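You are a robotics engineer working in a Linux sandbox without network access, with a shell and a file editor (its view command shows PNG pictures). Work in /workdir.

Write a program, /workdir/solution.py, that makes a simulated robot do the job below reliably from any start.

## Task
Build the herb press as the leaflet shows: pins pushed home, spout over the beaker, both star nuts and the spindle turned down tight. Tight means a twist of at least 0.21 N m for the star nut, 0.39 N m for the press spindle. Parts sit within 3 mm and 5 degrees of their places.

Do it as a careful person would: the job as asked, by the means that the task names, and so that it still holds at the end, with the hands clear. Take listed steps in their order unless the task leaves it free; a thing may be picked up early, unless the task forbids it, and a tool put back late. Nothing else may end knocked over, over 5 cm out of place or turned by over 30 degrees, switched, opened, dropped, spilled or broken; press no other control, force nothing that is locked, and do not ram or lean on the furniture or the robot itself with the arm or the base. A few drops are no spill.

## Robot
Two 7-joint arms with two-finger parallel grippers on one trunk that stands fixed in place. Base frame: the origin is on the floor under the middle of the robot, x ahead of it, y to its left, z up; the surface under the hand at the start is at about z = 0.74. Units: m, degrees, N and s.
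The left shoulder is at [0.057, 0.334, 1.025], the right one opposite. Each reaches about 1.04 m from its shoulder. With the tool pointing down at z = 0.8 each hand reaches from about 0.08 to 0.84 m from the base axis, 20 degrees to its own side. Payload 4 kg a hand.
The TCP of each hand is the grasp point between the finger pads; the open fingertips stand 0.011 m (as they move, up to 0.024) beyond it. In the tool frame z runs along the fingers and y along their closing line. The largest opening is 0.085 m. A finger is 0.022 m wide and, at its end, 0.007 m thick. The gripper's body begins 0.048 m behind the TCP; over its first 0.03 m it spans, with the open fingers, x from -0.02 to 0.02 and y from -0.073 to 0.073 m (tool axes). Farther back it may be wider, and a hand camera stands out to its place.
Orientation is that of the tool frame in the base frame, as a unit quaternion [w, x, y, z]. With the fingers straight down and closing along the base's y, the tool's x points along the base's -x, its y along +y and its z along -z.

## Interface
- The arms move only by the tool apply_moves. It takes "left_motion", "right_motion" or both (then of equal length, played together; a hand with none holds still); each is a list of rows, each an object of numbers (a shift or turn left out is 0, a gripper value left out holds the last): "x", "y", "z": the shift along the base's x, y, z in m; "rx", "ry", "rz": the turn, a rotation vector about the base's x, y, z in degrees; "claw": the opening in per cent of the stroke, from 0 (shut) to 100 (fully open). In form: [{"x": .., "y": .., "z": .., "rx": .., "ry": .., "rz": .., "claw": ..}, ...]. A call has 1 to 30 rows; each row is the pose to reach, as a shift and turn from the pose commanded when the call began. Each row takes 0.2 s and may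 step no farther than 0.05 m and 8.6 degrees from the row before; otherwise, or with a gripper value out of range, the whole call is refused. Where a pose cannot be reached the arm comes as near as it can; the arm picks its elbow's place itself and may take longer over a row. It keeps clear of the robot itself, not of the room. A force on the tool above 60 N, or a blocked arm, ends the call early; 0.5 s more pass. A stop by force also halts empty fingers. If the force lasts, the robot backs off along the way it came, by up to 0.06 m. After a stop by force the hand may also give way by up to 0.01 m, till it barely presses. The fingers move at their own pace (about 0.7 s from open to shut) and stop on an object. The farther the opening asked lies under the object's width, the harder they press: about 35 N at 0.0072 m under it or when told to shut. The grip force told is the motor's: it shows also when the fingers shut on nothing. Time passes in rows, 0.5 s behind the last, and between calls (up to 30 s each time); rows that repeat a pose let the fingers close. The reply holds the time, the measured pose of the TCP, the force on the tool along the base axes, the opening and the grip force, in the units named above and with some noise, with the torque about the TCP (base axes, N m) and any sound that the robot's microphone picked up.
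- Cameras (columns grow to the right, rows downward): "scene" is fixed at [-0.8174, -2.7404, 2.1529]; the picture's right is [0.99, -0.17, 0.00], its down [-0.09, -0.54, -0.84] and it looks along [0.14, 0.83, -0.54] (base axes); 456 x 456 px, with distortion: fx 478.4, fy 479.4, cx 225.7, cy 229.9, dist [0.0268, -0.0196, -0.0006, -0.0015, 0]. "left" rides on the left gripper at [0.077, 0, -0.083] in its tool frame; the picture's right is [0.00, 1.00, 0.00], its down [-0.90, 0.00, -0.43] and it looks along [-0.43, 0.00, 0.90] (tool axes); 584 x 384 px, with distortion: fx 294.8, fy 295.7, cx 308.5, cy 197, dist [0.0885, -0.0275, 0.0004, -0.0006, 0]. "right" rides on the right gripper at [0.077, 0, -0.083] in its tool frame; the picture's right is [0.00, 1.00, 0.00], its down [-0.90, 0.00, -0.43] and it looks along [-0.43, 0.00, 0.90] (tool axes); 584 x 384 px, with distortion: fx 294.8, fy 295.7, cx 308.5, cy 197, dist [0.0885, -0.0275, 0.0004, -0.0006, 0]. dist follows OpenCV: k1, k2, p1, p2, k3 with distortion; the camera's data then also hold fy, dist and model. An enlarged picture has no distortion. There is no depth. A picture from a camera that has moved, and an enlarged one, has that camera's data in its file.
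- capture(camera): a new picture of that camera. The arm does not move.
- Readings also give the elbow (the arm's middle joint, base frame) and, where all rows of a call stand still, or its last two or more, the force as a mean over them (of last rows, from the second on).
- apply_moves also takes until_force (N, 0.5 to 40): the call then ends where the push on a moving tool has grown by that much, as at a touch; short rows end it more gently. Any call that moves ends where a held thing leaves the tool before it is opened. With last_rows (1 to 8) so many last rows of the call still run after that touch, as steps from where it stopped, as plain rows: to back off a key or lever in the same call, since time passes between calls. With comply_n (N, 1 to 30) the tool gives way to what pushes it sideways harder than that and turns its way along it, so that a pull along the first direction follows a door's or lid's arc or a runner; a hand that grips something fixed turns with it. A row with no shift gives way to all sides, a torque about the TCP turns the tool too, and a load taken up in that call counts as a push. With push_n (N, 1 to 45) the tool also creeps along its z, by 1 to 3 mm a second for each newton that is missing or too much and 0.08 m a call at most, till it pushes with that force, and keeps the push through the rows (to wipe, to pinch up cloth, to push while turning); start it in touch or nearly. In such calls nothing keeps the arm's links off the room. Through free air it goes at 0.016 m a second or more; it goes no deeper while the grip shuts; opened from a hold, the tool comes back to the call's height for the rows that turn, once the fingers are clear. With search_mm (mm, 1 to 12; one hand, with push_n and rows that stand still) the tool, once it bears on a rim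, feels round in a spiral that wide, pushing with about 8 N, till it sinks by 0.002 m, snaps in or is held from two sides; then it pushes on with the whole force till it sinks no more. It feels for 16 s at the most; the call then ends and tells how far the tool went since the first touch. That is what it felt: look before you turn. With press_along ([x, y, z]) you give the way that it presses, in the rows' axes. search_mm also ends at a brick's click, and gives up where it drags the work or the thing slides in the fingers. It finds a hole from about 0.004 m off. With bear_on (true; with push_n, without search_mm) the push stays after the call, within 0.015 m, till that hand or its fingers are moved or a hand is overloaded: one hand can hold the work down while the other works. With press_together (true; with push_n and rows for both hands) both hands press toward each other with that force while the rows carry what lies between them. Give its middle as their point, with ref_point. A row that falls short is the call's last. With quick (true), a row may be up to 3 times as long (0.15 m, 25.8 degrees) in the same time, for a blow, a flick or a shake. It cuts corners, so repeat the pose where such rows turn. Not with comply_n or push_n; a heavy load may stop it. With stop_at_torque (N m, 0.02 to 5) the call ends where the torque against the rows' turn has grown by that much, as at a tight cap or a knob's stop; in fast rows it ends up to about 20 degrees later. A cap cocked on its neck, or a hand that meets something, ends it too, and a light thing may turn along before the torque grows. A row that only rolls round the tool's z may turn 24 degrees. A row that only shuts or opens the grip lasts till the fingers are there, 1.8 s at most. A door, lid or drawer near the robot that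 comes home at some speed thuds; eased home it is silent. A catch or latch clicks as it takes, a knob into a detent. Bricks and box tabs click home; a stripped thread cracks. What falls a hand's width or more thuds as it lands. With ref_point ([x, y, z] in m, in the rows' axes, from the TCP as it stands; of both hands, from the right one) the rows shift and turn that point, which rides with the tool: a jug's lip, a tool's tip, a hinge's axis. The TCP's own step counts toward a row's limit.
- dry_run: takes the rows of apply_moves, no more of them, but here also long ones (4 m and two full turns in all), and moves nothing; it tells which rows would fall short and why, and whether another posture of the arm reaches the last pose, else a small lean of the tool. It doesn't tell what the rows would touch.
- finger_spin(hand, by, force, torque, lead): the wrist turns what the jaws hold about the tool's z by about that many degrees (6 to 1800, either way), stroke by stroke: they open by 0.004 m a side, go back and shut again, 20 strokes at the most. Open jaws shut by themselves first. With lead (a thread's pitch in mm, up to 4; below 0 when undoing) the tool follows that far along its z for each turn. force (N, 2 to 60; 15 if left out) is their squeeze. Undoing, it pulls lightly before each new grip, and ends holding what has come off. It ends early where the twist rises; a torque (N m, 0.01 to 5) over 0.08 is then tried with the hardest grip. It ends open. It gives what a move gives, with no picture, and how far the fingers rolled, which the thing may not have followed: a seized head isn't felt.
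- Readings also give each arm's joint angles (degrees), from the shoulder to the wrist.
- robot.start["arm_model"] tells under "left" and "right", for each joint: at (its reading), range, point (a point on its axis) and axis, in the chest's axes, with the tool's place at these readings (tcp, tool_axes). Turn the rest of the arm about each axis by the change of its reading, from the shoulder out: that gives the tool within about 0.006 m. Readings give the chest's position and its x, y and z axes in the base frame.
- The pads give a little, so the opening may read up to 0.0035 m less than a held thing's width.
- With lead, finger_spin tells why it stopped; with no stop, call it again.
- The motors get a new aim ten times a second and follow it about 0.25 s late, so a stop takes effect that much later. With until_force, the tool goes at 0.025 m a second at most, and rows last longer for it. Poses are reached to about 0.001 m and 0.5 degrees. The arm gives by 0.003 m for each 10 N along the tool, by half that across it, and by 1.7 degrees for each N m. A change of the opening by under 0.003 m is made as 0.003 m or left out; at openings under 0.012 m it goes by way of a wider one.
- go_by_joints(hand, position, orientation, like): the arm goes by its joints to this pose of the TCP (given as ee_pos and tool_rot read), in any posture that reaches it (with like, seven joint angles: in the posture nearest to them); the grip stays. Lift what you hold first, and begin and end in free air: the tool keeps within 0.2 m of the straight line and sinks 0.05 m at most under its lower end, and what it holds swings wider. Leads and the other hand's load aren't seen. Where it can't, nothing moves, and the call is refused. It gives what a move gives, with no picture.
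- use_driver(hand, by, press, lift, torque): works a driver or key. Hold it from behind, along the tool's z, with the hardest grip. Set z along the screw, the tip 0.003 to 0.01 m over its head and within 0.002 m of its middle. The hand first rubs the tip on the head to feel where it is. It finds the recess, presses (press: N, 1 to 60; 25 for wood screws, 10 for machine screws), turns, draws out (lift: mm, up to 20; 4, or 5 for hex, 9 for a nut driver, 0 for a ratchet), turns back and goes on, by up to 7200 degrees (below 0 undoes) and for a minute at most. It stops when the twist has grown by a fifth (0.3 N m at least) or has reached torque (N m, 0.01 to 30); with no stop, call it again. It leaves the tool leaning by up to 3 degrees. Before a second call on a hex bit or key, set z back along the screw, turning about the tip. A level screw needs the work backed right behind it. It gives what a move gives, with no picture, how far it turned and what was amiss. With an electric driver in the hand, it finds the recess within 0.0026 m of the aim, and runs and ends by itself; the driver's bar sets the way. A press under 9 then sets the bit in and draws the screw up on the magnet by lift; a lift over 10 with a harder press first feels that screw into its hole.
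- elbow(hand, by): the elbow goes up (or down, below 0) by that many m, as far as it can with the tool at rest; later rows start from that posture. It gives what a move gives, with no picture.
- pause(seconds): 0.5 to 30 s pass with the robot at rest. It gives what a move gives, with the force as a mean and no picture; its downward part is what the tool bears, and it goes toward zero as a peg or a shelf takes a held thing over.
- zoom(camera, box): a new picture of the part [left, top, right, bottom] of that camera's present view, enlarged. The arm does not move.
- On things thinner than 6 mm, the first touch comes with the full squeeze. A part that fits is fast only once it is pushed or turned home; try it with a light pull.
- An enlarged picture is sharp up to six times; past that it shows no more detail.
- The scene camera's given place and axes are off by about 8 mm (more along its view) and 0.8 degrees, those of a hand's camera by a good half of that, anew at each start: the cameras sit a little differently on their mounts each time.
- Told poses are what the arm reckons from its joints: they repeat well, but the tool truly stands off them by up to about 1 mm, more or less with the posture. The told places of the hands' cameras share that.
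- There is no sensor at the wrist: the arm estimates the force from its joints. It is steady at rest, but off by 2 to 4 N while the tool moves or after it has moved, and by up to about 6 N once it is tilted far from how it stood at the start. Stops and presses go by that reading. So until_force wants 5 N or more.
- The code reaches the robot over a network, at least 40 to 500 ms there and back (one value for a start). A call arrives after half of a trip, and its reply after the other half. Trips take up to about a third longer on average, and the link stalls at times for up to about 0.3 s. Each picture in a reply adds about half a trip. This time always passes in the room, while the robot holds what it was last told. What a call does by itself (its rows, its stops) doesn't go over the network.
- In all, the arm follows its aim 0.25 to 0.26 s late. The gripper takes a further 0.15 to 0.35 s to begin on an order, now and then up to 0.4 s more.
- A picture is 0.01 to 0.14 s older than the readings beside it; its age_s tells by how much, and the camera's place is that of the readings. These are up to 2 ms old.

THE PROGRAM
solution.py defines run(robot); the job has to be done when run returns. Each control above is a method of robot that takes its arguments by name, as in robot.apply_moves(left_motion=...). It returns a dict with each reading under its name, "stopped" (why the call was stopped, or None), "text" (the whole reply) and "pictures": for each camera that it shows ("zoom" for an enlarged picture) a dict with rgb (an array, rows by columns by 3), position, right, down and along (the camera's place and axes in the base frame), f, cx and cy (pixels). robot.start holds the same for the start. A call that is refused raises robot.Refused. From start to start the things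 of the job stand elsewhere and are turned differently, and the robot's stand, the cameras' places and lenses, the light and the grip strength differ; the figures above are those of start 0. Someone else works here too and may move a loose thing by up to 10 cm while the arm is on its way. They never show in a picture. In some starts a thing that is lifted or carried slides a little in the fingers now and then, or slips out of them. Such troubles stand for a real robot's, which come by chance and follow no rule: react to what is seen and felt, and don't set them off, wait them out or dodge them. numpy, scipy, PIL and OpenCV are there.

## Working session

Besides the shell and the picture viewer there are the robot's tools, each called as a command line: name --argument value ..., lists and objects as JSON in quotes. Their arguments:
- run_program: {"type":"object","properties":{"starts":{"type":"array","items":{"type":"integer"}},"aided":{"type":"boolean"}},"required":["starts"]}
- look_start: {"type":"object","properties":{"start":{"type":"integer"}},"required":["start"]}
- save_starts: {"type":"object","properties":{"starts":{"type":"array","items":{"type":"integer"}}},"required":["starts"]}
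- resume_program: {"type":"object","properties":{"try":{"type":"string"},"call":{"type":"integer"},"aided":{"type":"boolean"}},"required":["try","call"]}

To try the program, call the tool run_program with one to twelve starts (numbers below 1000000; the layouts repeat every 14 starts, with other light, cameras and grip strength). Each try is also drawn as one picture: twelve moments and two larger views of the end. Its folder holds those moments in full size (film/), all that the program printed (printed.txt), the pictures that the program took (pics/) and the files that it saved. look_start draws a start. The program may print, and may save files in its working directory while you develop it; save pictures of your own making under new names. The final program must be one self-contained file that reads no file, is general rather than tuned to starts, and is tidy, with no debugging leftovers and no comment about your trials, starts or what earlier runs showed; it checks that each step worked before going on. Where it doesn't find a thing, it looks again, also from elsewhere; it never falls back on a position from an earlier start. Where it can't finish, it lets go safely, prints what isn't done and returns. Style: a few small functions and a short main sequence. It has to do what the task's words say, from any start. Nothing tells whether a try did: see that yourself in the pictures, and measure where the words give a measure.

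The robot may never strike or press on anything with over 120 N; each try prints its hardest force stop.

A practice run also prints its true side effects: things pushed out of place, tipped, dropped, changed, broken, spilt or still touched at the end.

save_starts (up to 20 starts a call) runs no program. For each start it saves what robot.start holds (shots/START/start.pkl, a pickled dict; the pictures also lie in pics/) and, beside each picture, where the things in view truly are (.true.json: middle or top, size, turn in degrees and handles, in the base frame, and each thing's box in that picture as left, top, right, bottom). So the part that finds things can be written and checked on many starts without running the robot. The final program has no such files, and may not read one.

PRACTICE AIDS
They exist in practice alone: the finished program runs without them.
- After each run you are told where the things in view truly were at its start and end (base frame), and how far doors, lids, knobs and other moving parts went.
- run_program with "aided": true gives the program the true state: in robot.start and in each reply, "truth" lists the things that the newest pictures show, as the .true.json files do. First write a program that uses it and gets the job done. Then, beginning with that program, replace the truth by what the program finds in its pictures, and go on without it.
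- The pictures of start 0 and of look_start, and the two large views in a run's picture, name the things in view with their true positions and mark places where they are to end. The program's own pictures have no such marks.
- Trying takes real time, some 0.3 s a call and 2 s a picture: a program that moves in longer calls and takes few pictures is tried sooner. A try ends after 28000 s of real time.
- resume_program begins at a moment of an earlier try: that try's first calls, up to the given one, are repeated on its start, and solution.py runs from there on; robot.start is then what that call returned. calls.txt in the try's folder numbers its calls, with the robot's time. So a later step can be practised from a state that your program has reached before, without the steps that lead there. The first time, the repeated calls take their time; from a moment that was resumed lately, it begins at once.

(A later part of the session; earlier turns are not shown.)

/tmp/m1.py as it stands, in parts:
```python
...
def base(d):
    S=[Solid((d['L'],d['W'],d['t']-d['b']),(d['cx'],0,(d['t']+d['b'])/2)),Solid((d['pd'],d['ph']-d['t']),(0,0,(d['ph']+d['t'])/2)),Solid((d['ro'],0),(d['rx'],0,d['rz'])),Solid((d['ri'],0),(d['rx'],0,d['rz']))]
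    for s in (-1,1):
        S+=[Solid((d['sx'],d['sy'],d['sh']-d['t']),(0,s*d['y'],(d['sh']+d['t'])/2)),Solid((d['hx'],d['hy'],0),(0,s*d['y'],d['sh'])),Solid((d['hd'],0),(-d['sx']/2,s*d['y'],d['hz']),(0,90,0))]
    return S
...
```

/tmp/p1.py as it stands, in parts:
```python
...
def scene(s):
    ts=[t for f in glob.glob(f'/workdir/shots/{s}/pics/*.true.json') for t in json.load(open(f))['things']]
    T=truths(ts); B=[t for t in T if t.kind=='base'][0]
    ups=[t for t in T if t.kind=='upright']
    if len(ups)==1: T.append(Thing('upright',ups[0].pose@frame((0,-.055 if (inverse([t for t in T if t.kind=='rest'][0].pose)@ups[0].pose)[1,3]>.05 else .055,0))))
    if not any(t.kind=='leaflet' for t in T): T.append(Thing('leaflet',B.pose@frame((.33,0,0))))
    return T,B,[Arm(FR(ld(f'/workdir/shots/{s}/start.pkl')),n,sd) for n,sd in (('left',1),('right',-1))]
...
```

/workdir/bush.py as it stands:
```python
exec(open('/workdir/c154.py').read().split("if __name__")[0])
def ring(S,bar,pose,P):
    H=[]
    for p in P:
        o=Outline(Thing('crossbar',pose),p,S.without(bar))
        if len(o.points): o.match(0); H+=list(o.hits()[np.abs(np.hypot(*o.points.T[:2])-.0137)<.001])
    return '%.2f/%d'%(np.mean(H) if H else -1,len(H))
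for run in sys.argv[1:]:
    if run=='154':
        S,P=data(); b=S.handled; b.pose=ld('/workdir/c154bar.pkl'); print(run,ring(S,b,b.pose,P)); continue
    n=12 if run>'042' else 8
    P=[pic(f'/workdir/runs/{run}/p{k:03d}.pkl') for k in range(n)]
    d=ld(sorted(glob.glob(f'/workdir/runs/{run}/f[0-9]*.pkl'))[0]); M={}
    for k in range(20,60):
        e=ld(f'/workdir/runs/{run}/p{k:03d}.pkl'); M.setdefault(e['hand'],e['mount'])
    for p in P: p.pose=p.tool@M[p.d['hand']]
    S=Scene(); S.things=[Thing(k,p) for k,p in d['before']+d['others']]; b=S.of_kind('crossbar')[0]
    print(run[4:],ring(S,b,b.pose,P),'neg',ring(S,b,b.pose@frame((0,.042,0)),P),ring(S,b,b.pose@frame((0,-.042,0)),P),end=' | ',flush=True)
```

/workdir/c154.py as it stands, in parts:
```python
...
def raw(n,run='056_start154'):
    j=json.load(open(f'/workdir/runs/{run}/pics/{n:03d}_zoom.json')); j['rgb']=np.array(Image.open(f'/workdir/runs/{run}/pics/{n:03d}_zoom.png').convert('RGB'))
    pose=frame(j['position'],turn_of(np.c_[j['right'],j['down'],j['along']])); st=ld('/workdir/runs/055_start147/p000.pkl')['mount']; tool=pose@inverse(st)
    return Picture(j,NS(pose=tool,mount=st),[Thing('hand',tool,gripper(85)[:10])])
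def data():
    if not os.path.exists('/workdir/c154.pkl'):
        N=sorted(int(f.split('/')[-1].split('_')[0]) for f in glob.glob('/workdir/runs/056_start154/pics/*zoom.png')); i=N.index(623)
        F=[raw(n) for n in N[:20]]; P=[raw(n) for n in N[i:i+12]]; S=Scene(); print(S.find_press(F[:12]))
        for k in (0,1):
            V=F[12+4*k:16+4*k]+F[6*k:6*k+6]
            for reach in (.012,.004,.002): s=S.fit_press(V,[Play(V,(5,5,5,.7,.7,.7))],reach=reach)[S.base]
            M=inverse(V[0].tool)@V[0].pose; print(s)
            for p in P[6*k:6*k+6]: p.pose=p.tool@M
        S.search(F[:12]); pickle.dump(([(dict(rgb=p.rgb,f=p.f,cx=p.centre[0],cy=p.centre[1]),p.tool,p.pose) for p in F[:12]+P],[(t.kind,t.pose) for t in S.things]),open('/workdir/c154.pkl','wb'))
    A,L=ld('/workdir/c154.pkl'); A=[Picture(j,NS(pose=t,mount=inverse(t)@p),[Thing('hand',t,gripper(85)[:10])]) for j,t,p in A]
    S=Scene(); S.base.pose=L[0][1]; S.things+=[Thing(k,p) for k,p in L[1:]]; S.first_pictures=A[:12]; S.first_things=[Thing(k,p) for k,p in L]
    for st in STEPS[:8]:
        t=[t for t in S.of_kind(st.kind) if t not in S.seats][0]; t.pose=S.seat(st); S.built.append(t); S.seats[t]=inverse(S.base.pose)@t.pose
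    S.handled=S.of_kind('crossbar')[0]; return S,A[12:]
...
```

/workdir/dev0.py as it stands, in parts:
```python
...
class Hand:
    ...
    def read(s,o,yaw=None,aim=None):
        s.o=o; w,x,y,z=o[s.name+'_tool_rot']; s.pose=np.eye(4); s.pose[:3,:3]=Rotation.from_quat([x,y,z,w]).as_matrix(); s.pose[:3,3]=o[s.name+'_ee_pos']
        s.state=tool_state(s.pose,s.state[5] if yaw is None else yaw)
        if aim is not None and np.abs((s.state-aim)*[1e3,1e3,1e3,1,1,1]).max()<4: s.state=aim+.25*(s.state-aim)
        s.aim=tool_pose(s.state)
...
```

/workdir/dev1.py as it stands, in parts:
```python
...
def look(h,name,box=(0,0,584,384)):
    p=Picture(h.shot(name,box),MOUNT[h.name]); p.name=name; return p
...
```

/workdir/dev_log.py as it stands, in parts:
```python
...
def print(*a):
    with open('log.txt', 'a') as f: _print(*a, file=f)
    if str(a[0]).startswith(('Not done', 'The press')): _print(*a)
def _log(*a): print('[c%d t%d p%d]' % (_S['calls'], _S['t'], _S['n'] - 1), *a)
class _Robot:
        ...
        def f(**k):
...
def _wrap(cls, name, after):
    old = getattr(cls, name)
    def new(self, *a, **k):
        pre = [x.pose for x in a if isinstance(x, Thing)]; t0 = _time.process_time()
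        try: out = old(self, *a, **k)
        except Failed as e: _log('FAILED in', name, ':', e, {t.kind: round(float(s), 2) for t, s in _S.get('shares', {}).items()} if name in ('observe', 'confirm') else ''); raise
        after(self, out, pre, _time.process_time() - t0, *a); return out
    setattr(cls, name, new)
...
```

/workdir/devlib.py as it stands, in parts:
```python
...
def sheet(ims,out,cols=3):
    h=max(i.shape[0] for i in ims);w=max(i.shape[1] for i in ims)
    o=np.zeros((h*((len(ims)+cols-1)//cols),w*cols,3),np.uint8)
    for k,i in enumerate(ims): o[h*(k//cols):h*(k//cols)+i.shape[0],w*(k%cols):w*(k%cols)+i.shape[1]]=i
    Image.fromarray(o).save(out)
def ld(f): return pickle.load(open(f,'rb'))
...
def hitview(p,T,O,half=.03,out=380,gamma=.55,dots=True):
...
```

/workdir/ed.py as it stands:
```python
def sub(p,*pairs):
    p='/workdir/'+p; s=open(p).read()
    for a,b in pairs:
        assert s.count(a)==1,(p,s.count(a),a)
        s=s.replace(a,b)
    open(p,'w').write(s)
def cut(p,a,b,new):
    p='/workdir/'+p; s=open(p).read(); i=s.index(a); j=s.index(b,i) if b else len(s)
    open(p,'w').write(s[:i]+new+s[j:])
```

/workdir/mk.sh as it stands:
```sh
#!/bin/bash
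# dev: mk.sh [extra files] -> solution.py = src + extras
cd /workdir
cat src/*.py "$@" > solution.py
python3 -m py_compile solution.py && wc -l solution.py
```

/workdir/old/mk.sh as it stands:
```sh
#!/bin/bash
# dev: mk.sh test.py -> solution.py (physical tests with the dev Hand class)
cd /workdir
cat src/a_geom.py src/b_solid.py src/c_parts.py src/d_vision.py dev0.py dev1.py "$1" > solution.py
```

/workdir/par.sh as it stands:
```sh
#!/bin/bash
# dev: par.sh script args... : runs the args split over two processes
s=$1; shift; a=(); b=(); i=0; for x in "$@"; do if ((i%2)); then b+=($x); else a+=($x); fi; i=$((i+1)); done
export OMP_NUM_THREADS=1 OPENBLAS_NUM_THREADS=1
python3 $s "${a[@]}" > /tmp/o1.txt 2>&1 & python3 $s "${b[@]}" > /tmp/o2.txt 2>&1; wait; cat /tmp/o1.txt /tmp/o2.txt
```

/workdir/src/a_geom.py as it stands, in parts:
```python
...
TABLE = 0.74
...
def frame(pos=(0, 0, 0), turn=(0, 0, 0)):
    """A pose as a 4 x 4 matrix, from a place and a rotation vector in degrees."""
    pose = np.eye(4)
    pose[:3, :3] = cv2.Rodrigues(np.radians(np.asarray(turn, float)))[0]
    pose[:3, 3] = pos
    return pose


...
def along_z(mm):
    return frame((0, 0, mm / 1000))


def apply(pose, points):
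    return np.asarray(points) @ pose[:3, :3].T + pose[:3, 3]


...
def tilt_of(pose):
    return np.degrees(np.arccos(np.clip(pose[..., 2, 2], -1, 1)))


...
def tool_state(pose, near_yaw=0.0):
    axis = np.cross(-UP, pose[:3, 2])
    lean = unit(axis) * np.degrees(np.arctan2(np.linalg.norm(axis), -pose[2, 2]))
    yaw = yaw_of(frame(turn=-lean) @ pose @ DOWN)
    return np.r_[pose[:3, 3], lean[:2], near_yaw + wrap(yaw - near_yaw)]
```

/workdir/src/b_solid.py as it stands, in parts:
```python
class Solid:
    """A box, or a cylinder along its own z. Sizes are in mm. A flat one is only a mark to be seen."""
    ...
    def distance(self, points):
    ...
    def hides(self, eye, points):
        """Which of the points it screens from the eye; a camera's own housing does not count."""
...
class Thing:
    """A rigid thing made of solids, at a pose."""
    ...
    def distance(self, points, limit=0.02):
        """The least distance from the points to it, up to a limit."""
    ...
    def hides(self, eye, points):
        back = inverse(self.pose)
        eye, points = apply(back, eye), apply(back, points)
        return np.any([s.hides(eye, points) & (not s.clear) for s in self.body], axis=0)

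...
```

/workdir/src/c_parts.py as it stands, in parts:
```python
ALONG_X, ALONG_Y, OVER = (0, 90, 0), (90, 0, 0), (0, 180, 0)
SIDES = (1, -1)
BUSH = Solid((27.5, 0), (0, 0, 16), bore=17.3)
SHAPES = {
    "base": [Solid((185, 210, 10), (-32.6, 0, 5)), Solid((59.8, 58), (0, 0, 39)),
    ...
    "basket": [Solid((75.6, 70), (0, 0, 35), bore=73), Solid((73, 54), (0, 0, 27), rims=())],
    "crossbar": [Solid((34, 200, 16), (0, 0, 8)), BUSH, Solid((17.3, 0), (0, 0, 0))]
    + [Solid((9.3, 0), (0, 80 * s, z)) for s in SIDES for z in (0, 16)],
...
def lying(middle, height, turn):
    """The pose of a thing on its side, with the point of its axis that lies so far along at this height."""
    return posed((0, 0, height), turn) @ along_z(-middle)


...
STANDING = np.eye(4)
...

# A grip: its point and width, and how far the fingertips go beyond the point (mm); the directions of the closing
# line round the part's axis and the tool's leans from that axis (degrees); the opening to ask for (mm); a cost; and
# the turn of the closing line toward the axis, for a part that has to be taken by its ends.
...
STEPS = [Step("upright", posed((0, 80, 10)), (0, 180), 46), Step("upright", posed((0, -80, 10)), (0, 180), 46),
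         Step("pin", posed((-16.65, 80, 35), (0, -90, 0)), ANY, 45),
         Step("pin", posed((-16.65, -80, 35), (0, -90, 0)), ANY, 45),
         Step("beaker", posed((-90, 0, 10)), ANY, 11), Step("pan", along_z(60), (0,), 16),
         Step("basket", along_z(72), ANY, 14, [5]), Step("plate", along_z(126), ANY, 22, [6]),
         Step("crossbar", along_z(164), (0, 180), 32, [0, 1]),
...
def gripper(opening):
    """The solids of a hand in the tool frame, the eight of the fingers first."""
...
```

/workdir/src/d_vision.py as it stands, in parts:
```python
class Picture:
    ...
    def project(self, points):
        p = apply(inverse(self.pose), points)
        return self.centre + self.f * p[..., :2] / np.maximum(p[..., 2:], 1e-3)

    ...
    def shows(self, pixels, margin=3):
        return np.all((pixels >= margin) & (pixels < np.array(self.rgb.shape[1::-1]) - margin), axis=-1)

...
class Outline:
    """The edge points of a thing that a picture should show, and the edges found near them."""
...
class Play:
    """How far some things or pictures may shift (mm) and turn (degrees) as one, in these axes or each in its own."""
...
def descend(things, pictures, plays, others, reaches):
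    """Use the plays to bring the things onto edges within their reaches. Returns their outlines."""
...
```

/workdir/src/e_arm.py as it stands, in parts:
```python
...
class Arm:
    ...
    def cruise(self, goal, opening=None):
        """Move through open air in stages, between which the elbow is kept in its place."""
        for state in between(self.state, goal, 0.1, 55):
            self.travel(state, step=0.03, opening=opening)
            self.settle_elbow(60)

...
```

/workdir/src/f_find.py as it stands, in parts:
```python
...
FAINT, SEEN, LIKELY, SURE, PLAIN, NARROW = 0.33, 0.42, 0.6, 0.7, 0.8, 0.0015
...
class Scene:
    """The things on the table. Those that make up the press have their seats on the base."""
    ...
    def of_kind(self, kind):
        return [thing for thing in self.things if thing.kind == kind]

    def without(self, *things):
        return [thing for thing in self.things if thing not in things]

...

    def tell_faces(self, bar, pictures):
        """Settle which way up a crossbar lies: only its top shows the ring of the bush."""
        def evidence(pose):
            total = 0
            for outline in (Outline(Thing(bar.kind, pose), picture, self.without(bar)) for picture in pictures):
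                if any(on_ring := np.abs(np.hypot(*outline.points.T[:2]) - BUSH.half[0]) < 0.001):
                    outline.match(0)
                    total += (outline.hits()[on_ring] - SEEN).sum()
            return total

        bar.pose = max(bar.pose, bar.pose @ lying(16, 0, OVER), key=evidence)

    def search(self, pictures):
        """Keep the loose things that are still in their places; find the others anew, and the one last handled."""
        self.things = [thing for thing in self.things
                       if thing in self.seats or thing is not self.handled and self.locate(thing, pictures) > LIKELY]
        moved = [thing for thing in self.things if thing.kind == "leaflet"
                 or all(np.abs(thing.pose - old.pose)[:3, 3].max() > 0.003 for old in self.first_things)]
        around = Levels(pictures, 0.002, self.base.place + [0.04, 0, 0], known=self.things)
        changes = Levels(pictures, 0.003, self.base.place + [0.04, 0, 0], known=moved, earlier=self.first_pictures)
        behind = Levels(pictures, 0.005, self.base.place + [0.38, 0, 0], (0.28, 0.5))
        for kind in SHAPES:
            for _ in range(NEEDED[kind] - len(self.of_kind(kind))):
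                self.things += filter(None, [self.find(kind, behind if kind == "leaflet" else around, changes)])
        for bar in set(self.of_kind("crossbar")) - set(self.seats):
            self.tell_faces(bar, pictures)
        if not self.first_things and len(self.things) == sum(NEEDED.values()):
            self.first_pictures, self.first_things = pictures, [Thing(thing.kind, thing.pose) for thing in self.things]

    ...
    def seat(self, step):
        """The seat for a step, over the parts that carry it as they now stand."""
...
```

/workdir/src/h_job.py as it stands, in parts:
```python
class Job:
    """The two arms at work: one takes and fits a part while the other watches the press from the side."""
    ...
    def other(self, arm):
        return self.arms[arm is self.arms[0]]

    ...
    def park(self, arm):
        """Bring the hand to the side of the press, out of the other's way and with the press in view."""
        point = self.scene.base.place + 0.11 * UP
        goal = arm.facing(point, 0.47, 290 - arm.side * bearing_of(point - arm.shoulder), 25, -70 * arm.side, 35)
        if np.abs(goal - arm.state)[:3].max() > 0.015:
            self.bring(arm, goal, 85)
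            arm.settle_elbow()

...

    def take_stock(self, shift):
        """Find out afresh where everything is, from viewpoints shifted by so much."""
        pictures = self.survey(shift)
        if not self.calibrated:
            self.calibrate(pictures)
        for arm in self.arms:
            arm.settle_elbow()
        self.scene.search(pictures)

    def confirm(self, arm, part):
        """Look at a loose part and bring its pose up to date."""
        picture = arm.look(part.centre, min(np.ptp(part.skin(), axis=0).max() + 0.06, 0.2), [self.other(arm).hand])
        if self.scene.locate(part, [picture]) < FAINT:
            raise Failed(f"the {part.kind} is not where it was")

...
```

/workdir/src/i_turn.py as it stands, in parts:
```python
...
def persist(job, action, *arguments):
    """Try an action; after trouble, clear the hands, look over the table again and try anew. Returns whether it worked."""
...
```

```bash
cd /workdir && python3 - <<'E'
from ed import *
s=open('src/f_find.py').read(); a=s.index('    def tell_faces'); b=s.index('    def search(')
s=s[:a]+'''    def tell_ends(self, part, pictures):
        """Settle which way round a part lies whose ends look alike, by the end at which its telling ring shows."""
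        height, ring = TELLS[part.kind]

        def share(pose):
            twins, hits = [Thing(part.kind, pose, [*part.body, ring]) for _ in pictures], [FAINT] * 10
            for twin, picture in zip(twins, pictures):
                for outline in descend([twin], [picture], [Play([twin], [1] * 6)], self.without(part), [0.003]):
                    hits.extend(outline.hits()[ring.distance(outline.points) < 1e-5])
            return np.mean(hits)

        part.pose = max(part.pose, part.pose @ lying(height, 0, OVER), key=share)

'''+s[b:]
open('src/f_find.py','w').write(s)
sub('src/f_find.py',('''        for bar in set(self.of_kind("crossbar")) - set(self.seats):
            self.tell_faces(bar, pictures)
''',''),
('''            twins, hits = [Thing(part.kind, pose, [*part.body, ring]) for _ in pictures], [FAINT] * 10
            for twin, picture in zip(twins, pictures):
''','''            hits = [FAINT] * 10
            for picture in pictures:
                twin = Thing(part.kind, pose, [*part.body, ring])
'''))
sub('src/c_parts.py',
('BUSH = Solid((27.5, 0), (0, 0, 16), bore=17.3)\n',''),
('(0, 0, 8)), BUSH, Solid((17.3, 0), (0, 0, 0))]','(0, 0, 8)), Solid((27.5, 0), (0, 0, 16), bore=17.3), Solid((17.3, 0), (0, 0, 0))]'),
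('''
# A grip: its point''','''
# Parts that look alike end for end: the height of each (mm), and a ring that tells the ends apart. It runs round the
# crossbar's bush, along the beaker's lip and through a row of the basket's holes.
TELLS = {"crossbar": (16, Solid((27.5, 0), (0, 0, 16))), "beaker": (54, Solid((46.3, 0), (0, 0, 51.6))),
         "basket": (70, Solid((75.6, 0), (0, 0, 13)))}

# A grip: its point'''))
sub('src/h_job.py',
('''    def take_stock(self, shift):''','''    def look_closer(self, part, pictures):
        """Enlarged pictures of a part, from the two viewpoints among those of these pictures that show the most of it."""
        views, others = [], self.scene.without(part)
        for picture in sorted(pictures, key=lambda picture: len(Outline(part, picture, others).points))[-2:]:
            arm, home = picture.arm, picture.arm.state
            arm.cruise(tool_state(picture.tool, home[5]))
            views.append(arm.look(part.centre, 0.12, [self.other(arm).hand]))
            arm.cruise(home)
        return views

    def take_stock(self, shift):'''),
('''        self.scene.search(pictures)
''','''        self.scene.search(pictures)
        for part in self.scene.without(*self.scene.seats):
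            if part.kind == "crossbar":
                self.scene.tell_ends(part, pictures)
            elif part.kind in TELLS and tilt_of(part.pose) > 45:
                self.scene.tell_ends(part, self.look_closer(part, pictures))
'''))
sub('bush.py',("for run in sys.argv[1:]:","""def both(S,b,P):
    pose=b.pose; out=[]
    for flip in (STANDING,lying(16,0,OVER)):
        b.pose=pose@flip; V=[]; _m=np.mean
        def mean(x,*a,**k):
            r=_m(x,*a,**k)
            if not a and not k: V.append(round(float(r),2))
            return r
        np.mean=mean; S.tell_ends(b,P); np.mean=_m; out.append(round(tilt_of(b.pose)))
    return out,V[::-1]
for run in sys.argv[1:]:"""),("print(run,ring(S,b,b.pose,P))","print(run,both(S,b,P))"),("ring(S,b,b.pose,P),'neg',ring(S,b,b.pose@frame((0,.042,0)),P),ring(S,b,b.pose@frame((0,-.042,0)),P)","*both(S,b,P)"))
E
timeout 560 ./par.sh bush.py 154 $(cd runs; ls -d 034* 038* 041* 045* 053* 054* 055* | grep -v start143)
```

```text
154 ([180, 180], [0.33, 0.11])
start58 [0, 0] [0.91, 0.33] | start61 [0, 0] [0.9, 0.33] | start63 [0, 0] [0.87, 0.33] | start66 [0, 0] [0.93, 0.33] | start73 [0, 0] [0.9, 0.33] | start79 [0, 0] [0.74, 0.33] | start81 [0, 0] [0.92, 0.33] | start83 [0, 0] [0.88, 0.33] | start101 [0, 0] [0.91, 0.33] | start103 [0, 0] [0.9, 0.33] | start98 [0, 0] [0.82, 0.33] | start105 [0, 0] [0.93, 0.33] | start107 [0, 0] [0.9, 0.33] | start109 [0, 0] [0.93, 0.33] | start111 [0, 0] [0.87, 0.33] | start133 [0, 0] [0.94, 0.33] | start135 [0, 0] [0.9, 0.33] | start137 [0, 0] [0.93, 0.33] | start139 [0, 0] [0.87, 0.33] | start141 [0, 0] [0.91, 0.33] | start144 [0, 0] [0.91, 0.33] | start146 [0, 0] [0.93, 0.33] | start148 [0, 0] [0.88, 0.33] | start150 [0, 0] [0.95, 0.33] | start152 [0, 0] [0.93, 0.33] | start57 [0, 0] [0.85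, 0.33] | start60 [0, 0] [0.83, 0.33] | start62 [0, 0] [0.89, 0.33] | start64 [0, 0] [0.83, 0.33] | start70 [0, 0] [0.8, 0.33] | start77 [0, 0] [0.9, 0.33] | start80 [0, 0] [0.93, 0.33] | start82 [0, 0] [0.9, 0.33] | start100 [0, 0] [0.92, 0.33] | start102 [0, 0] [0.82, 0.33] | start104 [0, 0] [0.91, 0.33] | start99 [0, 0] [0.83, 0.33] | start106 [0, 0] [0.88, 0.33] | start108 [0, 0] [0.94, 0.33] | start110 [0, 0] [0.93, 0.33] | start116 [0, 0] [0.91, 0.33] | start134 [0, 0] [0.9, 0.33] | start136 [0, 0] [0.94, 0.33] | start138 [0, 0] [0.93, 0.33] | start140 [0, 0] [0.9, 0.33] | start142 [0, 0] [0.93, 0.33] | start145 [0, 0] [0.94, 0.33] | start147 [0, 0] [0.93, 0.33] | start149 [0, 0] [0.9, 0.33] | start151 [0, 0] [0.93, 0.33] | start153 [0, 0] [0.87, 0.33] | 
```

```bash
cd /workdir && cat > t/side2.py <<'E'

# ---- dev: resume; builds the first 8 steps
def _run(robot):
    robot.start = dict(robot.pause(seconds=0.5), pictures={h: robot.capture(camera=h)['pictures'][h] for h in ('left', 'right')})
    job = Job(robot)
    for step in STEPS[:7]:
        if not persist(job, Job.mount, step): print('Not done', step.kind); break
    for arm in job.arms: job.park(arm); arm.look(job.scene.base.place + [-.04, 0, .05], .22)
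E
cat >> dev_log.py <<'E'
_wrap(Scene, 'tell_ends', lambda s, o, pre, dt, part, P: (part.kind != 'crossbar' or pre[0] is not part.pose) and _log('ENDS', part.kind, 'kept' if pre[0] is part.pose else 'FLIPPED', round(tilt_of(part.pose))))
E
./mk.sh dev_log.py t/side2.py; cp -r src old/src_ctx13c
```

```text
1588 solution.py
```

resume_program --try "059_start1" --call 417

```text
start 1: the program ran to its end; ended at 1327 s after 514 calls; force stops 0; side effects: none; picture: runs/060_start1/film.png
truly, at the start (base frame, m): steel upright middle [0.688, 0.497, 0.838], turned -85.0 degrees; locking pin middle [0.42, -0.259, 0.757], turned -83.0 degrees; locking pin middle [0.427, -0.315, 0.757], turned -83.0 degrees; small beaker middle [0.43, -0.119, 0.765], turned 168.0 degrees; juice pan middle [0.617, -0.112, 0.756], turned 180.0 degrees; perforated basket middle [0.754, -0.27, 0.775], turned -20.0 degrees; pressure plate middle [0.63, -0.339, 0.756], turned -98.0 degrees; press crossbar middle [0.405, 0.361, 0.748], turned -89.0 degrees; star nut middle [0.63, 0.253, 0.75], turned -46.0 degrees; star nut middle [0.416, 0.147, 0.75], turned 163.0 degrees; press spindle middle [0.533, 0.49, 0.751], turned 56.0 degrees; herb press base middle [0.566, 0.1, 0.774], turned -90.0 degrees; pin cradle middle [0.418, -0.289, 0.749], turned -83.0 degrees; drilled rest middle [0.696, 0.413, 0.76], turned -85.0 degrees
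truly, at the end (base frame, m): steel upright middle [0.598, 0.02, 0.841], turned -90.0 degrees; locking pin middle [0.587, 0.02, 0.774], turned -90.0 degrees; steel upright middle [0.599, 0.18, 0.841], turned -90.0 degrees; locking pin middle [0.587, 0.18, 0.774], turned -90.0 degrees; small beaker middle [0.508, 0.101, 0.776], turned -3.0 degrees; juice pan middle [0.582, 0.1, 0.816], turned -90.0 degrees; perforated basket middle [0.599, 0.101, 0.846], turned -66.0 degrees; pressure plate middle [0.63, -0.339, 0.756], turned -98.0 degrees; press crossbar middle [0.405, 0.361, 0.748], turned -89.0 degrees; star nut middle [0.63, 0.253, 0.75], turned -46.0 degrees; star nut middle [0.416, 0.147, 0.75], turned 163.0 degrees; press spindle middle [0.533, 0.491, 0.751], turned 56.0 degrees; pin cradle middle [0.418, -0.289, 0.749], turned -83.0 degrees; drilled rest middle [0.696, 0.413, 0.76], turned -85.0 degrees; herb press base middle [0.566, 0.1, 0.774], turned -90.0 degrees
```

resume_program --try "059_start6" --call 419

```text
start 6: the program ran to its end; ended at 1992 s after 651 calls; force stops 0; side effects: none; picture: runs/061_start6/film.png
truly, at the start (base frame, m): steel upright middle [0.649, 0.308, 0.838], turned -83.0 degrees; locking pin middle [0.473, -0.368, 0.757], turned -83.0 degrees; steel upright middle [0.656, 0.254, 0.838], turned -83.0 degrees; locking pin middle [0.48, -0.424, 0.757], turned -83.0 degrees; small beaker middle [0.478, -0.209, 0.765], turned 112.0 degrees; juice pan middle [0.681, -0.294, 0.756], turned 124.0 degrees; perforated basket middle [0.702, -0.563, 0.775], turned -115.0 degrees; pressure plate middle [0.44, -0.112, 0.756], turned -146.0 degrees; press crossbar middle [0.442, 0.083, 0.748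], turned 106.0 degrees; star nut middle [0.564, 0.255, 0.75], turned 95.0 degrees; press spindle middle [0.456, 0.288, 0.751], turned 47.0 degrees; pin cradle middle [0.471, -0.397, 0.749], turned -83.0 degrees; herb press base middle [0.616, -0.05, 0.774], turned -90.0 degrees; drilled rest middle [0.66, 0.224, 0.76], turned -83.0 degrees
truly, at the end (base frame, m): steel upright middle [0.649, -0.13, 0.841], turned -90.0 degrees; locking pin middle [0.637, 0.03, 0.774], turned -90.0 degrees; steel upright middle [0.648, 0.03, 0.841], turned -90.0 degrees; locking pin middle [0.637, -0.13, 0.774], turned -90.0 degrees; small beaker middle [0.558, -0.05, 0.776], turned 103.0 degrees; juice pan middle [0.632, -0.049, 0.816], turned -90.0 degrees; perforated basket middle [0.649, -0.049, 0.846], turned -40.0 degrees; pressure plate middle [0.44, -0.112, 0.756], turned -146.0 degrees; press crossbar middle [0.442, 0.083, 0.748], turned 106.0 degrees; star nut middle [0.564, 0.255, 0.75], turned 95.0 degrees; star nut middle [0.792, 0.321, 0.75], turned 43.0 degrees; press spindle middle [0.456, 0.288, 0.751], turned 47.0 degrees; pin cradle middle [0.471, -0.397, 0.749], turned -83.0 degrees; drilled rest middle [0.66, 0.224, 0.76], turned -83.0 degrees; herb press base middle [0.616, -0.05, 0.774], turned -90.0 degrees; leaflet middle [0.844, 0.041, 0.873], turned -85.0 degrees
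```

```bash
cd /workdir && grep -hE "ENDS|Trouble|SLIP|SLID|RELOC|FAILED|found|PLAN b|END " runs/060*/log.txt runs/061*/log.txt | cut -c1-150; python3 - <<'E'
exec(open('/workdir/devlib.py').read())
sheet([ld(f)['rgb'] for r in ('060_start1','061_start6') for f in sorted(glob.glob(f'/workdir/runs/{r}/p[0-9]*.pkl'))[-1:]],'v/a.png',2)
E
```

```text
[c136 t752 p19] found 61s base(597,99) leaflet(864,56) rest(695,412) cradle(417,-288) pan(616,-128) basket(438,-51) crossbar(404,361) upright(692,442)
[c146 t790 p21] ENDS basket kept 90
[c163 t813 p23] ENDS beaker FLIPPED 90
[c360 t1091 p69] PLAN beaker right w 42.8 [ 554.17 -232.62] [ 45.   0. -90.] [-22. -39. -30.] cost 15.6 cpu 0.8
[c432 t1207 p85] SLID pan [-0.3  0.4 -0.   2.2  0.9  1.2] t since lift 5
[c456 t1245 p91] PLAN basket right w 75.6 [438.15 -51.11] [  39.   22. -240.] [  -0.  -45. -180.] cost 15.3 cpu 1.3
[c475 t1276 p96] SLID basket [ 0.7 -0.3 -2.6 -0.2  1.3 -0.2] t since lift 5
[c514 t1327 p106] END elbows [0.033, 0.6068] settles 38 cpu 99
[c138 t1006 p19] found 64s base(648,-51) leaflet(845,40) rest(659,223) cradle(470,-398) pan(667,-304) basket(627,-501) crossbar(441,82) upright(655,25
[c150 t1054 p21] ENDS basket kept 90
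[c165 t1078 p23] ENDS beaker FLIPPED 90
[c368 t1448 p71] PLAN beaker right w 42.8 [489.11 149.69] [ 39.  23. -60.] [  45.   -0. -270.] cost 15.4 cpu 0.7
[c434 t1581 p87] SLIP pan at [ 667. -303.  770.] from [ 666. -303.  740.] w 0.0 t since lift 3
[c434 t1581 p87] FAILED in mount : the pan has slipped out of the fingers 
Trouble: the pan has slipped out of the fingers.
[c520 t1721 p99] found 118s base(648,-50) leaflet(845,40) rest(659,223) cradle(470,-398) basket(628,-501) crossbar(441,82) spindle(425,322) plate(440,
[c532 t1769 p101] ENDS basket kept 90
[c589 t1877 p114] PLAN basket right w 75.6 [ 628.21 -501.72] [-53. -19. -52.] [  -0.  -35. -180.] cost 17.2 cpu 1.6
[c611 t1921 p119] SLID basket [-0.4 -0.2 -1.9  0.1  7.3  0.1] t since lift 7
[c651 t1990 p129] END elbows [0.146, 0.584] settles 58 cpu 238
```

View /workdir/v/a.png

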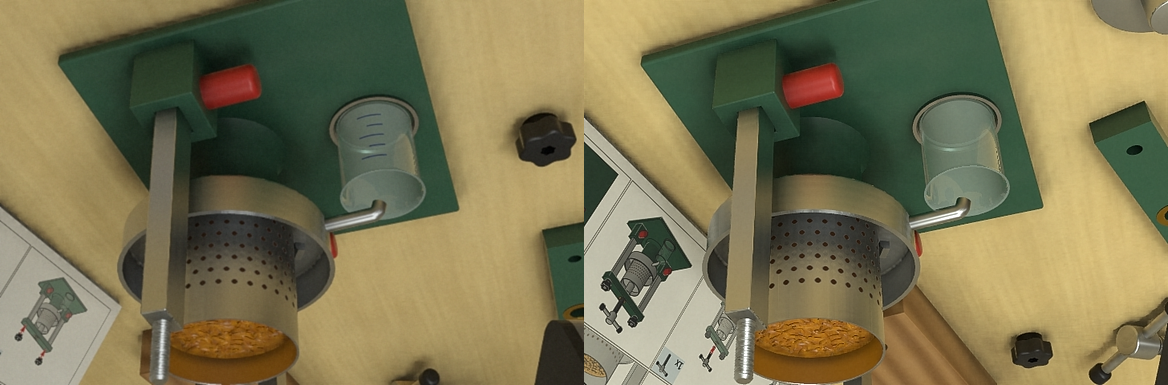

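```bash
cd /workdir && ./mk.sh && awk 'length>125{print FILENAME": "FNR": "length}' src/*.py; timeout 560 ./par.sh dry.py 0 3 8 10 2 13 >/dev/null; grep -hE "layout|ok |FAILED" /tmp/o1.txt /tmp/o2.txt
```

```text
1479 solution.py
layout 0
   ok 76+57s [] {}
layout 8
   ok 54+42s [] {}
layout 2
   ok 55+50s [] {}
layout 3
   ok 131+59s [] {}
layout 10
   ok 124+84s [] {'11spindle': 2.3}
layout 13
   ok 37+40s [] {'8crossbar': 2.2}
```

```bash
cd /workdir && cp solution.py old/solution_final3.py; md5sum solution.py
```

```text
00dd8c6c64c215e7254c184f143dccd0  solution.py
```

run_program --starts '[161,162,163,164,165,166,167]'

```text
start 161: the program ran to its end; ended at 2640 s after 1336 calls; force stops 0; side effects: none; picture: runs/062_start161/film.png
truly, at the start (base frame, m): steel upright middle [0.714, 0.38, 0.838], turned -89.0 degrees; locking pin middle [0.627, -0.336, 0.757], turned -87.0 degrees; steel upright middle [0.715, 0.325, 0.838], turned -89.0 degrees; locking pin middle [0.631, -0.392, 0.757], turned -87.0 degrees; small beaker middle [0.436, -0.136, 0.765], turned -2.0 degrees; juice pan middle [0.692, -0.203, 0.756], turned 175.0 degrees; perforated basket middle [0.54, -0.181, 0.775], turned 96.0 degrees; pressure plate middle [0.415, -0.003, 0.756], turned -136.0 degrees; press crossbar middle [0.461, 0.193, 0.748], turned -75.0 degrees; star nut middle [0.581, 0.222, 0.75], turned -149.0 degrees; star nut middle [0.579, 0.364, 0.75], turned -21.0 degrees; press spindle middle [0.736, 0.501, 0.751], turned -156.0 degrees; pin cradle middle [0.623, -0.365, 0.749], turned -86.0 degrees; herb press base middle [0.615, 0.05, 0.774], turned -90.0 degrees; drilled rest middle [0.715, 0.295, 0.76], turned -89.0 degrees
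truly, at the end (base frame, m): steel upright middle [0.648, -0.03, 0.841], turned -93.0 degrees; locking pin middle [0.637, 0.13, 0.774], turned -91.0 degrees; steel upright middle [0.648, 0.13, 0.841], turned -92.0 degrees; locking pin middle [0.636, -0.03, 0.774], turned -91.0 degrees; small beaker middle [0.559, 0.051, 0.776], turned -30.0 degrees; juice pan middle [0.631, 0.051, 0.816], turned -90.0 degrees; perforated basket middle [0.648, 0.05, 0.846], turned 153.0 degrees; pressure plate middle [0.649, 0.05, 0.882], turned 9.0 degrees; press crossbar middle [0.649, 0.051, 0.912], turned 90.0 degrees; star nut middle [0.648, 0.13, 0.93], turned 139.0 degrees; star nut middle [0.648, -0.03, 0.93], turned 17.0 degrees; press spindle middle [0.649, 0.051, 0.943], turned 27.0 degrees; pin cradle middle [0.623, -0.365, 0.749], turned -86.0 degrees; drilled rest middle [0.715, 0.295, 0.76], turned -89.0 degrees; herb press base middle [0.616, 0.05, 0.774], turned -90.0 degrees
The press is built; the nuts and the spindle are tight.

start 162: the program ran to its end; ended at 2983 s after 1524 calls; force stops 0; side effects: none; picture: runs/062_start162/film.png
truly, at the start (base frame, m): steel upright middle [0.605, 0.351, 0.838], turned -93.0 degrees; locking pin middle [0.435, -0.35, 0.757], turned -94.0 degrees; steel upright middle [0.601, 0.296, 0.838], turned -93.0 degrees; locking pin middle [0.432, -0.406, 0.757], turned -94.0 degrees; small beaker middle [0.481, -0.522, 0.765], turned -26.0 degrees; juice pan middle [0.593, -0.355, 0.756], turned 90.0 degrees; perforated basket middle [0.63, -0.558, 0.775], turned 65.0 degrees; pressure plate middle [0.434, -0.239, 0.756], turned -148.0 degrees; press crossbar middle [0.4, 0.29, 0.748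], turned -112.0 degrees; star nut middle [0.404, 0.145, 0.75], turned -102.0 degrees; star nut middle [0.419, -0.005, 0.75], turned -16.0 degrees; press spindle middle [0.723, 0.112, 0.751], turned 84.0 degrees; pin cradle middle [0.428, -0.378, 0.749], turned -93.0 degrees; herb press base middle [0.566, -0.05, 0.774], turned -90.0 degrees; drilled rest middle [0.6, 0.267, 0.76], turned -93.0 degrees
truly, at the end (base frame, m): steel upright middle [0.598, -0.13, 0.841], turned -92.0 degrees; steel upright middle [0.598, 0.03, 0.841], turned 89.0 degrees; locking pin middle [0.587, -0.13, 0.774], turned -91.0 degrees; small beaker middle [0.508, -0.05, 0.776], turned -9.0 degrees; juice pan middle [0.582, -0.05, 0.816], turned -90.0 degrees; perforated basket middle [0.599, -0.05, 0.846], turned 15.0 degrees; pressure plate middle [0.599, -0.05, 0.882], turned -139.0 degrees; press crossbar middle [0.599, -0.05, 0.912], turned -90.0 degrees; star nut middle [0.598, -0.13, 0.93], turned -7.0 degrees; star nut middle [0.598, 0.03, 0.93], turned 68.0 degrees; press spindle middle [0.599, -0.05, 0.943], turned 2.0 degrees; drilled rest middle [0.594, 0.27, 0.76], turned -97.0 degrees; pin cradle middle [0.428, -0.378, 0.749], turned -93.0 degrees; herb press base middle [0.566, -0.05, 0.774], turned -90.0 degrees
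Trouble: the spindle has slipped out of the fingers.
Trouble: no hand can take the spindle as it lies.
The press is built; the nuts and the spindle are tight.

start 163: the program ran to its end; ended at 2696 s after 1391 calls; force stops 0; side effects: none; picture: runs/062_start163/film.png
truly, at the start (base frame, m): steel upright middle [0.606, 0.373, 0.838], turned -91.0 degrees; locking pin middle [0.4, -0.248, 0.757], turned -98.0 degrees; steel upright middle [0.605, 0.318, 0.838], turned -91.0 degrees; locking pin middle [0.393, -0.303, 0.757], turned -98.0 degrees; small beaker middle [0.67, -0.093, 0.765], turned -114.0 degrees; juice pan middle [0.619, -0.244, 0.756], turned -86.0 degrees; perforated basket middle [0.51, -0.463, 0.775], turned -171.0 degrees; pressure plate middle [0.36, -0.109, 0.756], turned 126.0 degrees; press crossbar middle [0.342, 0.171, 0.748], turned 80.0 degrees; star nut middle [0.419, 0.237, 0.75], turned -127.0 degrees; star nut middle [0.36, 0.037, 0.75], turned -175.0 degrees; press spindle middle [0.494, 0.355, 0.751], turned 91.0 degrees; pin cradle middle [0.391, -0.276, 0.749], turned -97.0 degrees; herb press base middle [0.516, 0.0, 0.774], turned -90.0 degrees; drilled rest middle [0.605, 0.288, 0.76], turned -91.0 degrees
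truly, at the end (base frame, m): steel upright middle [0.548, -0.079, 0.841], turned -92.0 degrees; locking pin middle [0.537, 0.08, 0.774], turned -91.0 degrees; steel upright middle [0.548, 0.08, 0.841], turned 88.0 degrees; locking pin middle [0.536, -0.079, 0.774], turned -91.0 degrees; small beaker middle [0.459, 0.0, 0.776], turned -171.0 degrees; juice pan middle [0.532, 0.0, 0.816], turned -90.0 degrees; perforated basket middle [0.549, 0.0, 0.846], turned 93.0 degrees; pressure plate middle [0.549, 0.0, 0.882], turned 24.0 degrees; press crossbar middle [0.549, 0.0, 0.912], turned 90.0 degrees; star nut middle [0.548, -0.079, 0.93], turned -61.0 degrees; star nut middle [0.548, 0.08, 0.93], turned -38.0 degrees; press spindle middle [0.549, 0.0, 0.943], turned -16.0 degrees; pin cradle middle [0.391, -0.274, 0.749], turned -97.0 degrees; drilled rest middle [0.605, 0.288, 0.76], turned -91.0 degrees; herb press base middle [0.516, 0.0, 0.774], turned -90.0 degrees
Trouble: the upright has slipped out of the fingers.
The press is built; the nuts and the spindle are tight.

start 164: the program ran to its end; ended at 2694 s after 1468 calls; force stops 0; side effects: none; picture: runs/062_start164/film.png
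truly, at the start (base frame, m): locking pin middle [0.53, -0.341, 0.757], turned -65.0 degrees; steel upright middle [0.746, 0.34, 0.838], turned -99.0 degrees; locking pin middle [0.554, -0.392, 0.757], turned -65.0 degrees; small beaker middle [0.646, -0.31, 0.765], turned 28.0 degrees; juice pan middle [0.804, -0.19, 0.756], turned 93.0 degrees; perforated basket middle [0.664, -0.408, 0.775], turned 25.0 degrees; pressure plate middle [0.64, -0.2, 0.756], turned -47.0 degrees; press crossbar middle [0.512, 0.033, 0.748], turned 100.0 degrees; star nut middle [0.501, 0.25, 0.75], turned 59.0 degrees; star nut middle [0.561, 0.187, 0.75], turned 149.0 degrees; press spindle middle [0.846, 0.393, 0.751], turned 174.0 degrees; pin cradle middle [0.537, -0.37, 0.749], turned -64.0 degrees; herb press base middle [0.666, 0.0, 0.774], turned -90.0 degrees
truly, at the end (base frame, m): steel upright middle [0.698, -0.08, 0.841], turned -93.0 degrees; locking pin middle [0.687, -0.079, 0.774], turned -91.0 degrees; steel upright middle [0.698, 0.08, 0.841], turned -92.0 degrees; small beaker middle [0.609, 0.0, 0.776], turned 172.0 degrees; juice pan middle [0.682, 0.0, 0.816], turned -90.0 degrees; perforated basket middle [0.699, 0.001, 0.846], turned 125.0 degrees; pressure plate middle [0.699, 0.001, 0.882], turned 18.0 degrees; press crossbar middle [0.699, 0.0, 0.912], turned -90.0 degrees; star nut middle [0.698, -0.08, 0.93], turned 125.0 degrees; star nut middle [0.698, 0.08, 0.93], turned 86.0 degrees; press spindle middle [0.699, 0.0, 0.943], turned 15.0 degrees; pin cradle middle [0.537, -0.369, 0.749], turned -64.0 degrees; drilled rest middle [0.742, 0.31, 0.76], turned -99.0 degrees; herb press base middle [0.666, 0.0, 0.774], turned -90.0 degrees
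Trouble: the fingers missed the spindle.
The press is built; the nuts and the spindle are tight.

start 165: the program ran to its end; ended at 2621 s after 1482 calls; force stops 0; side effects: none; picture: runs/062_start165/film.png
truly, at the start (base frame, m): steel upright middle [0.617, 0.291, 0.838], turned -90.0 degrees; locking pin middle [0.427, -0.394, 0.757], turned -92.0 degrees; steel upright middle [0.617, 0.236, 0.838], turned -90.0 degrees; locking pin middle [0.426, -0.45, 0.757], turned -92.0 degrees; small beaker middle [0.433, -0.278, 0.765], turned -145.0 degrees; juice pan middle [0.597, -0.256, 0.756], turned -80.0 degrees; perforated basket middle [0.594, -0.511, 0.775], turned 95.0 degrees; pressure plate middle [0.767, -0.346, 0.756], turned 17.0 degrees; press crossbar middle [0.477, 0.291, 0.748], turned 61.0 degrees; star nut middle [0.502, 0.158, 0.75], turned 3.0 degrees; star nut middle [0.4, -0.008, 0.75], turned 44.0 degrees; press spindle middle [0.788, 0.274, 0.751], turned -93.0 degrees; herb press base middle [0.566, -0.05, 0.774], turned -90.0 degrees; drilled rest middle [0.618, 0.206, 0.76], turned -90.0 degrees; pin cradle middle [0.421, -0.422, 0.749], turned -92.0 degrees; leaflet middle [0.841, -0.046, 0.873], turned -95.0 degrees
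truly, at the end (base frame, m): steel upright middle [0.598, 0.03, 0.841], turned 88.0 degrees; steel upright middle [0.598, -0.13, 0.841], turned -92.0 degrees; locking pin middle [0.587, -0.13, 0.774], turned -91.0 degrees; small beaker middle [0.508, -0.05, 0.776], turned 89.0 degrees; juice pan middle [0.582, -0.049, 0.816], turned -90.0 degrees; perforated basket middle [0.599, -0.05, 0.846], turned -126.0 degrees; pressure plate middle [0.598, -0.049, 0.882], turned 101.0 degrees; press crossbar middle [0.598, -0.05, 0.912], turned 90.0 degrees; star nut middle [0.598, -0.13, 0.93], turned 50.0 degrees; star nut middle [0.598, 0.03, 0.93], turned 130.0 degrees; press spindle middle [0.598, -0.05, 0.943], turned 17.0 degrees; drilled rest middle [0.618, 0.206, 0.76], turned -90.0 degrees; pin cradle middle [0.421, -0.422, 0.749], turned -92.0 degrees; herb press base middle [0.566, -0.05, 0.774], turned -90.0 degrees
Trouble: the basket is not where it was.
Trouble: the crossbar has slipped out of the fingers.
The press is built; the nuts and the spindle are tight.

start 166: the program ran to its end; ended at 2407 s after 1376 calls; force stops 0; side effects: none; picture: runs/062_start166/film.png
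truly, at the start (base frame, m): steel upright middle [0.629, 0.462, 0.838], turned -96.0 degrees; locking pin middle [0.475, -0.203, 0.757], turned -110.0 degrees; steel upright middle [0.623, 0.407, 0.838], turned -96.0 degrees; locking pin middle [0.456, -0.256, 0.757], turned -110.0 degrees; small beaker middle [0.423, -0.395, 0.765], turned 105.0 degrees; juice pan middle [0.708, -0.194, 0.756], turned -170.0 degrees; perforated basket middle [0.515, -0.473, 0.775], turned 14.0 degrees; pressure plate middle [0.573, -0.281, 0.756], turned -94.0 degrees; press crossbar middle [0.475, 0.307, 0.748], turned 86.0 degrees; star nut middle [0.702, -0.016, 0.75], turned 152.0 degrees; star nut middle [0.736, 0.47, 0.75], turned -171.0 degrees; press spindle middle [0.738, 0.269, 0.751], turned -87.0 degrees; pin cradle middle [0.46, -0.229, 0.749], turned -110.0 degrees; herb press base middle [0.566, 0.05, 0.774], turned -90.0 degrees; drilled rest middle [0.62, 0.377, 0.76], turned -96.0 degrees
truly, at the end (base frame, m): steel upright middle [0.598, -0.03, 0.841], turned -92.0 degrees; locking pin middle [0.587, 0.13, 0.774], turned -92.0 degrees; steel upright middle [0.598, 0.13, 0.841], turned 88.0 degrees; locking pin middle [0.587, -0.03, 0.774], turned -91.0 degrees; small beaker middle [0.508, 0.05, 0.776], turned 76.0 degrees; juice pan middle [0.581, 0.05, 0.816], turned -90.0 degrees; perforated basket middle [0.599, 0.05, 0.846], turned 130.0 degrees; pressure plate middle [0.598, 0.051, 0.882], turned -104.0 degrees; press crossbar middle [0.599, 0.05, 0.912], turned 90.0 degrees; star nut middle [0.598, -0.03, 0.93], turned 72.0 degrees; star nut middle [0.598, 0.13, 0.93], turned -168.0 degrees; press spindle middle [0.599, 0.05, 0.943], turned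 10.0 degrees; pin cradle middle [0.461, -0.227, 0.749], turned -109.0 degrees; drilled rest middle [0.62, 0.377, 0.76], turned -96.0 degrees; herb press base middle [0.566, 0.05, 0.774], turned -90.0 degrees
Trouble: the pan is not where it was.
The press is built; the nuts and the spindle are tight.

start 167: the program ran to its end; ended at 2675 s after 1347 calls; force stops 0; side effects: none; picture: runs/062_start167/film.png
truly, at the start (base frame, m): steel upright middle [0.738, 0.415, 0.838], turned -90.0 degrees; locking pin middle [0.572, -0.27, 0.757], turned -88.0 degrees; steel upright middle [0.738, 0.36, 0.838], turned -90.0 degrees; locking pin middle [0.574, -0.326, 0.757], turned -88.0 degrees; small beaker middle [0.483, -0.287, 0.765], turned 28.0 degrees; juice pan middle [0.71, -0.202, 0.756], turned -153.0 degrees; perforated basket middle [0.72, -0.361, 0.775], turned 69.0 degrees; pressure plate middle [0.483, 0.02, 0.756], turned 138.0 degrees; press crossbar middle [0.83, 0.307, 0.748], turned -92.0 degrees; star nut middle [0.472, 0.295, 0.75], turned -59.0 degrees; star nut middle [0.629, 0.348, 0.75], turned -123.0 degrees; press spindle middle [0.546, 0.465, 0.751], turned 88.0 degrees; pin cradle middle [0.568, -0.3, 0.749], turned -87.0 degrees; herb press base middle [0.666, 0.05, 0.774], turned -90.0 degrees; drilled rest middle [0.738, 0.33, 0.76], turned -90.0 degrees
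truly, at the end (base frame, m): steel upright middle [0.698, -0.03, 0.841], turned -92.0 degrees; locking pin middle [0.687, 0.13, 0.774], turned -92.0 degrees; steel upright middle [0.698, 0.13, 0.841], turned -92.0 degrees; locking pin middle [0.686, -0.03, 0.774], turned -91.0 degrees; small beaker middle [0.609, 0.05, 0.776], turned 174.0 degrees; juice pan middle [0.682, 0.05, 0.816], turned -90.0 degrees; perforated basket middle [0.698, 0.05, 0.846], turned 111.0 degrees; pressure plate middle [0.698, 0.049, 0.882], turned -157.0 degrees; press crossbar middle [0.699, 0.05, 0.912], turned -90.0 degrees; star nut middle [0.698, -0.03, 0.93], turned 10.0 degrees; star nut middle [0.698, 0.13, 0.93], turned 138.0 degrees; press spindle middle [0.698, 0.05, 0.943], turned 0.0 degrees; pin cradle middle [0.568, -0.299, 0.749], turned -87.0 degrees; drilled rest middle [0.738, 0.33, 0.76], turned -90.0 degrees; herb press base middle [0.666, 0.05, 0.774], turned -90.0 degrees
The press is built; the nuts and the spindle are tight.
```

```bash
cd /workdir; cat > pins.py <<'E'
"""dev: the latest picture of a run that shows the left pin. pins.py RUN:x:y"""
exec(open('/workdir/c154.py').read().split("def data")[0])
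ims=[]
for a in sys.argv[1:]:
    run,x,y=a.split(':'); S=Scene(); S.base.pose=frame((float(x),float(y),TABLE)); T=[Thing(s.kind,S.seat(s)@along_z(-s.thread)) for s in STEPS]; S.things+=T; pin=T[2]
    for n in sorted((int(f.split('/')[-1].split('_')[0]) for f in glob.glob(f'/workdir/runs/{run}/pics/*zoom.png')),reverse=True):
        p=raw(n,run); pts=apply(pin.pose,[[.0095,0,z] for z in (.001,.013,.026)])
        if p.shows(p.project(pts),15).all() and not any(t.hides(p.eye,pts).any() for t in S.without(pin)+[Thing('hand',p.tool,gripper(w)[:10]) for w in (30,50,85)]): break
    im=hitview(p,pin,[],.07,300,.8,False); cv2.putText(im,f'{run} pic {n}',(4,16),0,.5,(0,0,255),1); ims.append(im)
sheet(ims,'v/a.png',4)
E
python3 pins.py 062_start162:.5985:-.05 062_start164:.6985:0 062_start165:.5985:-.05
```

```text
(no output)
```

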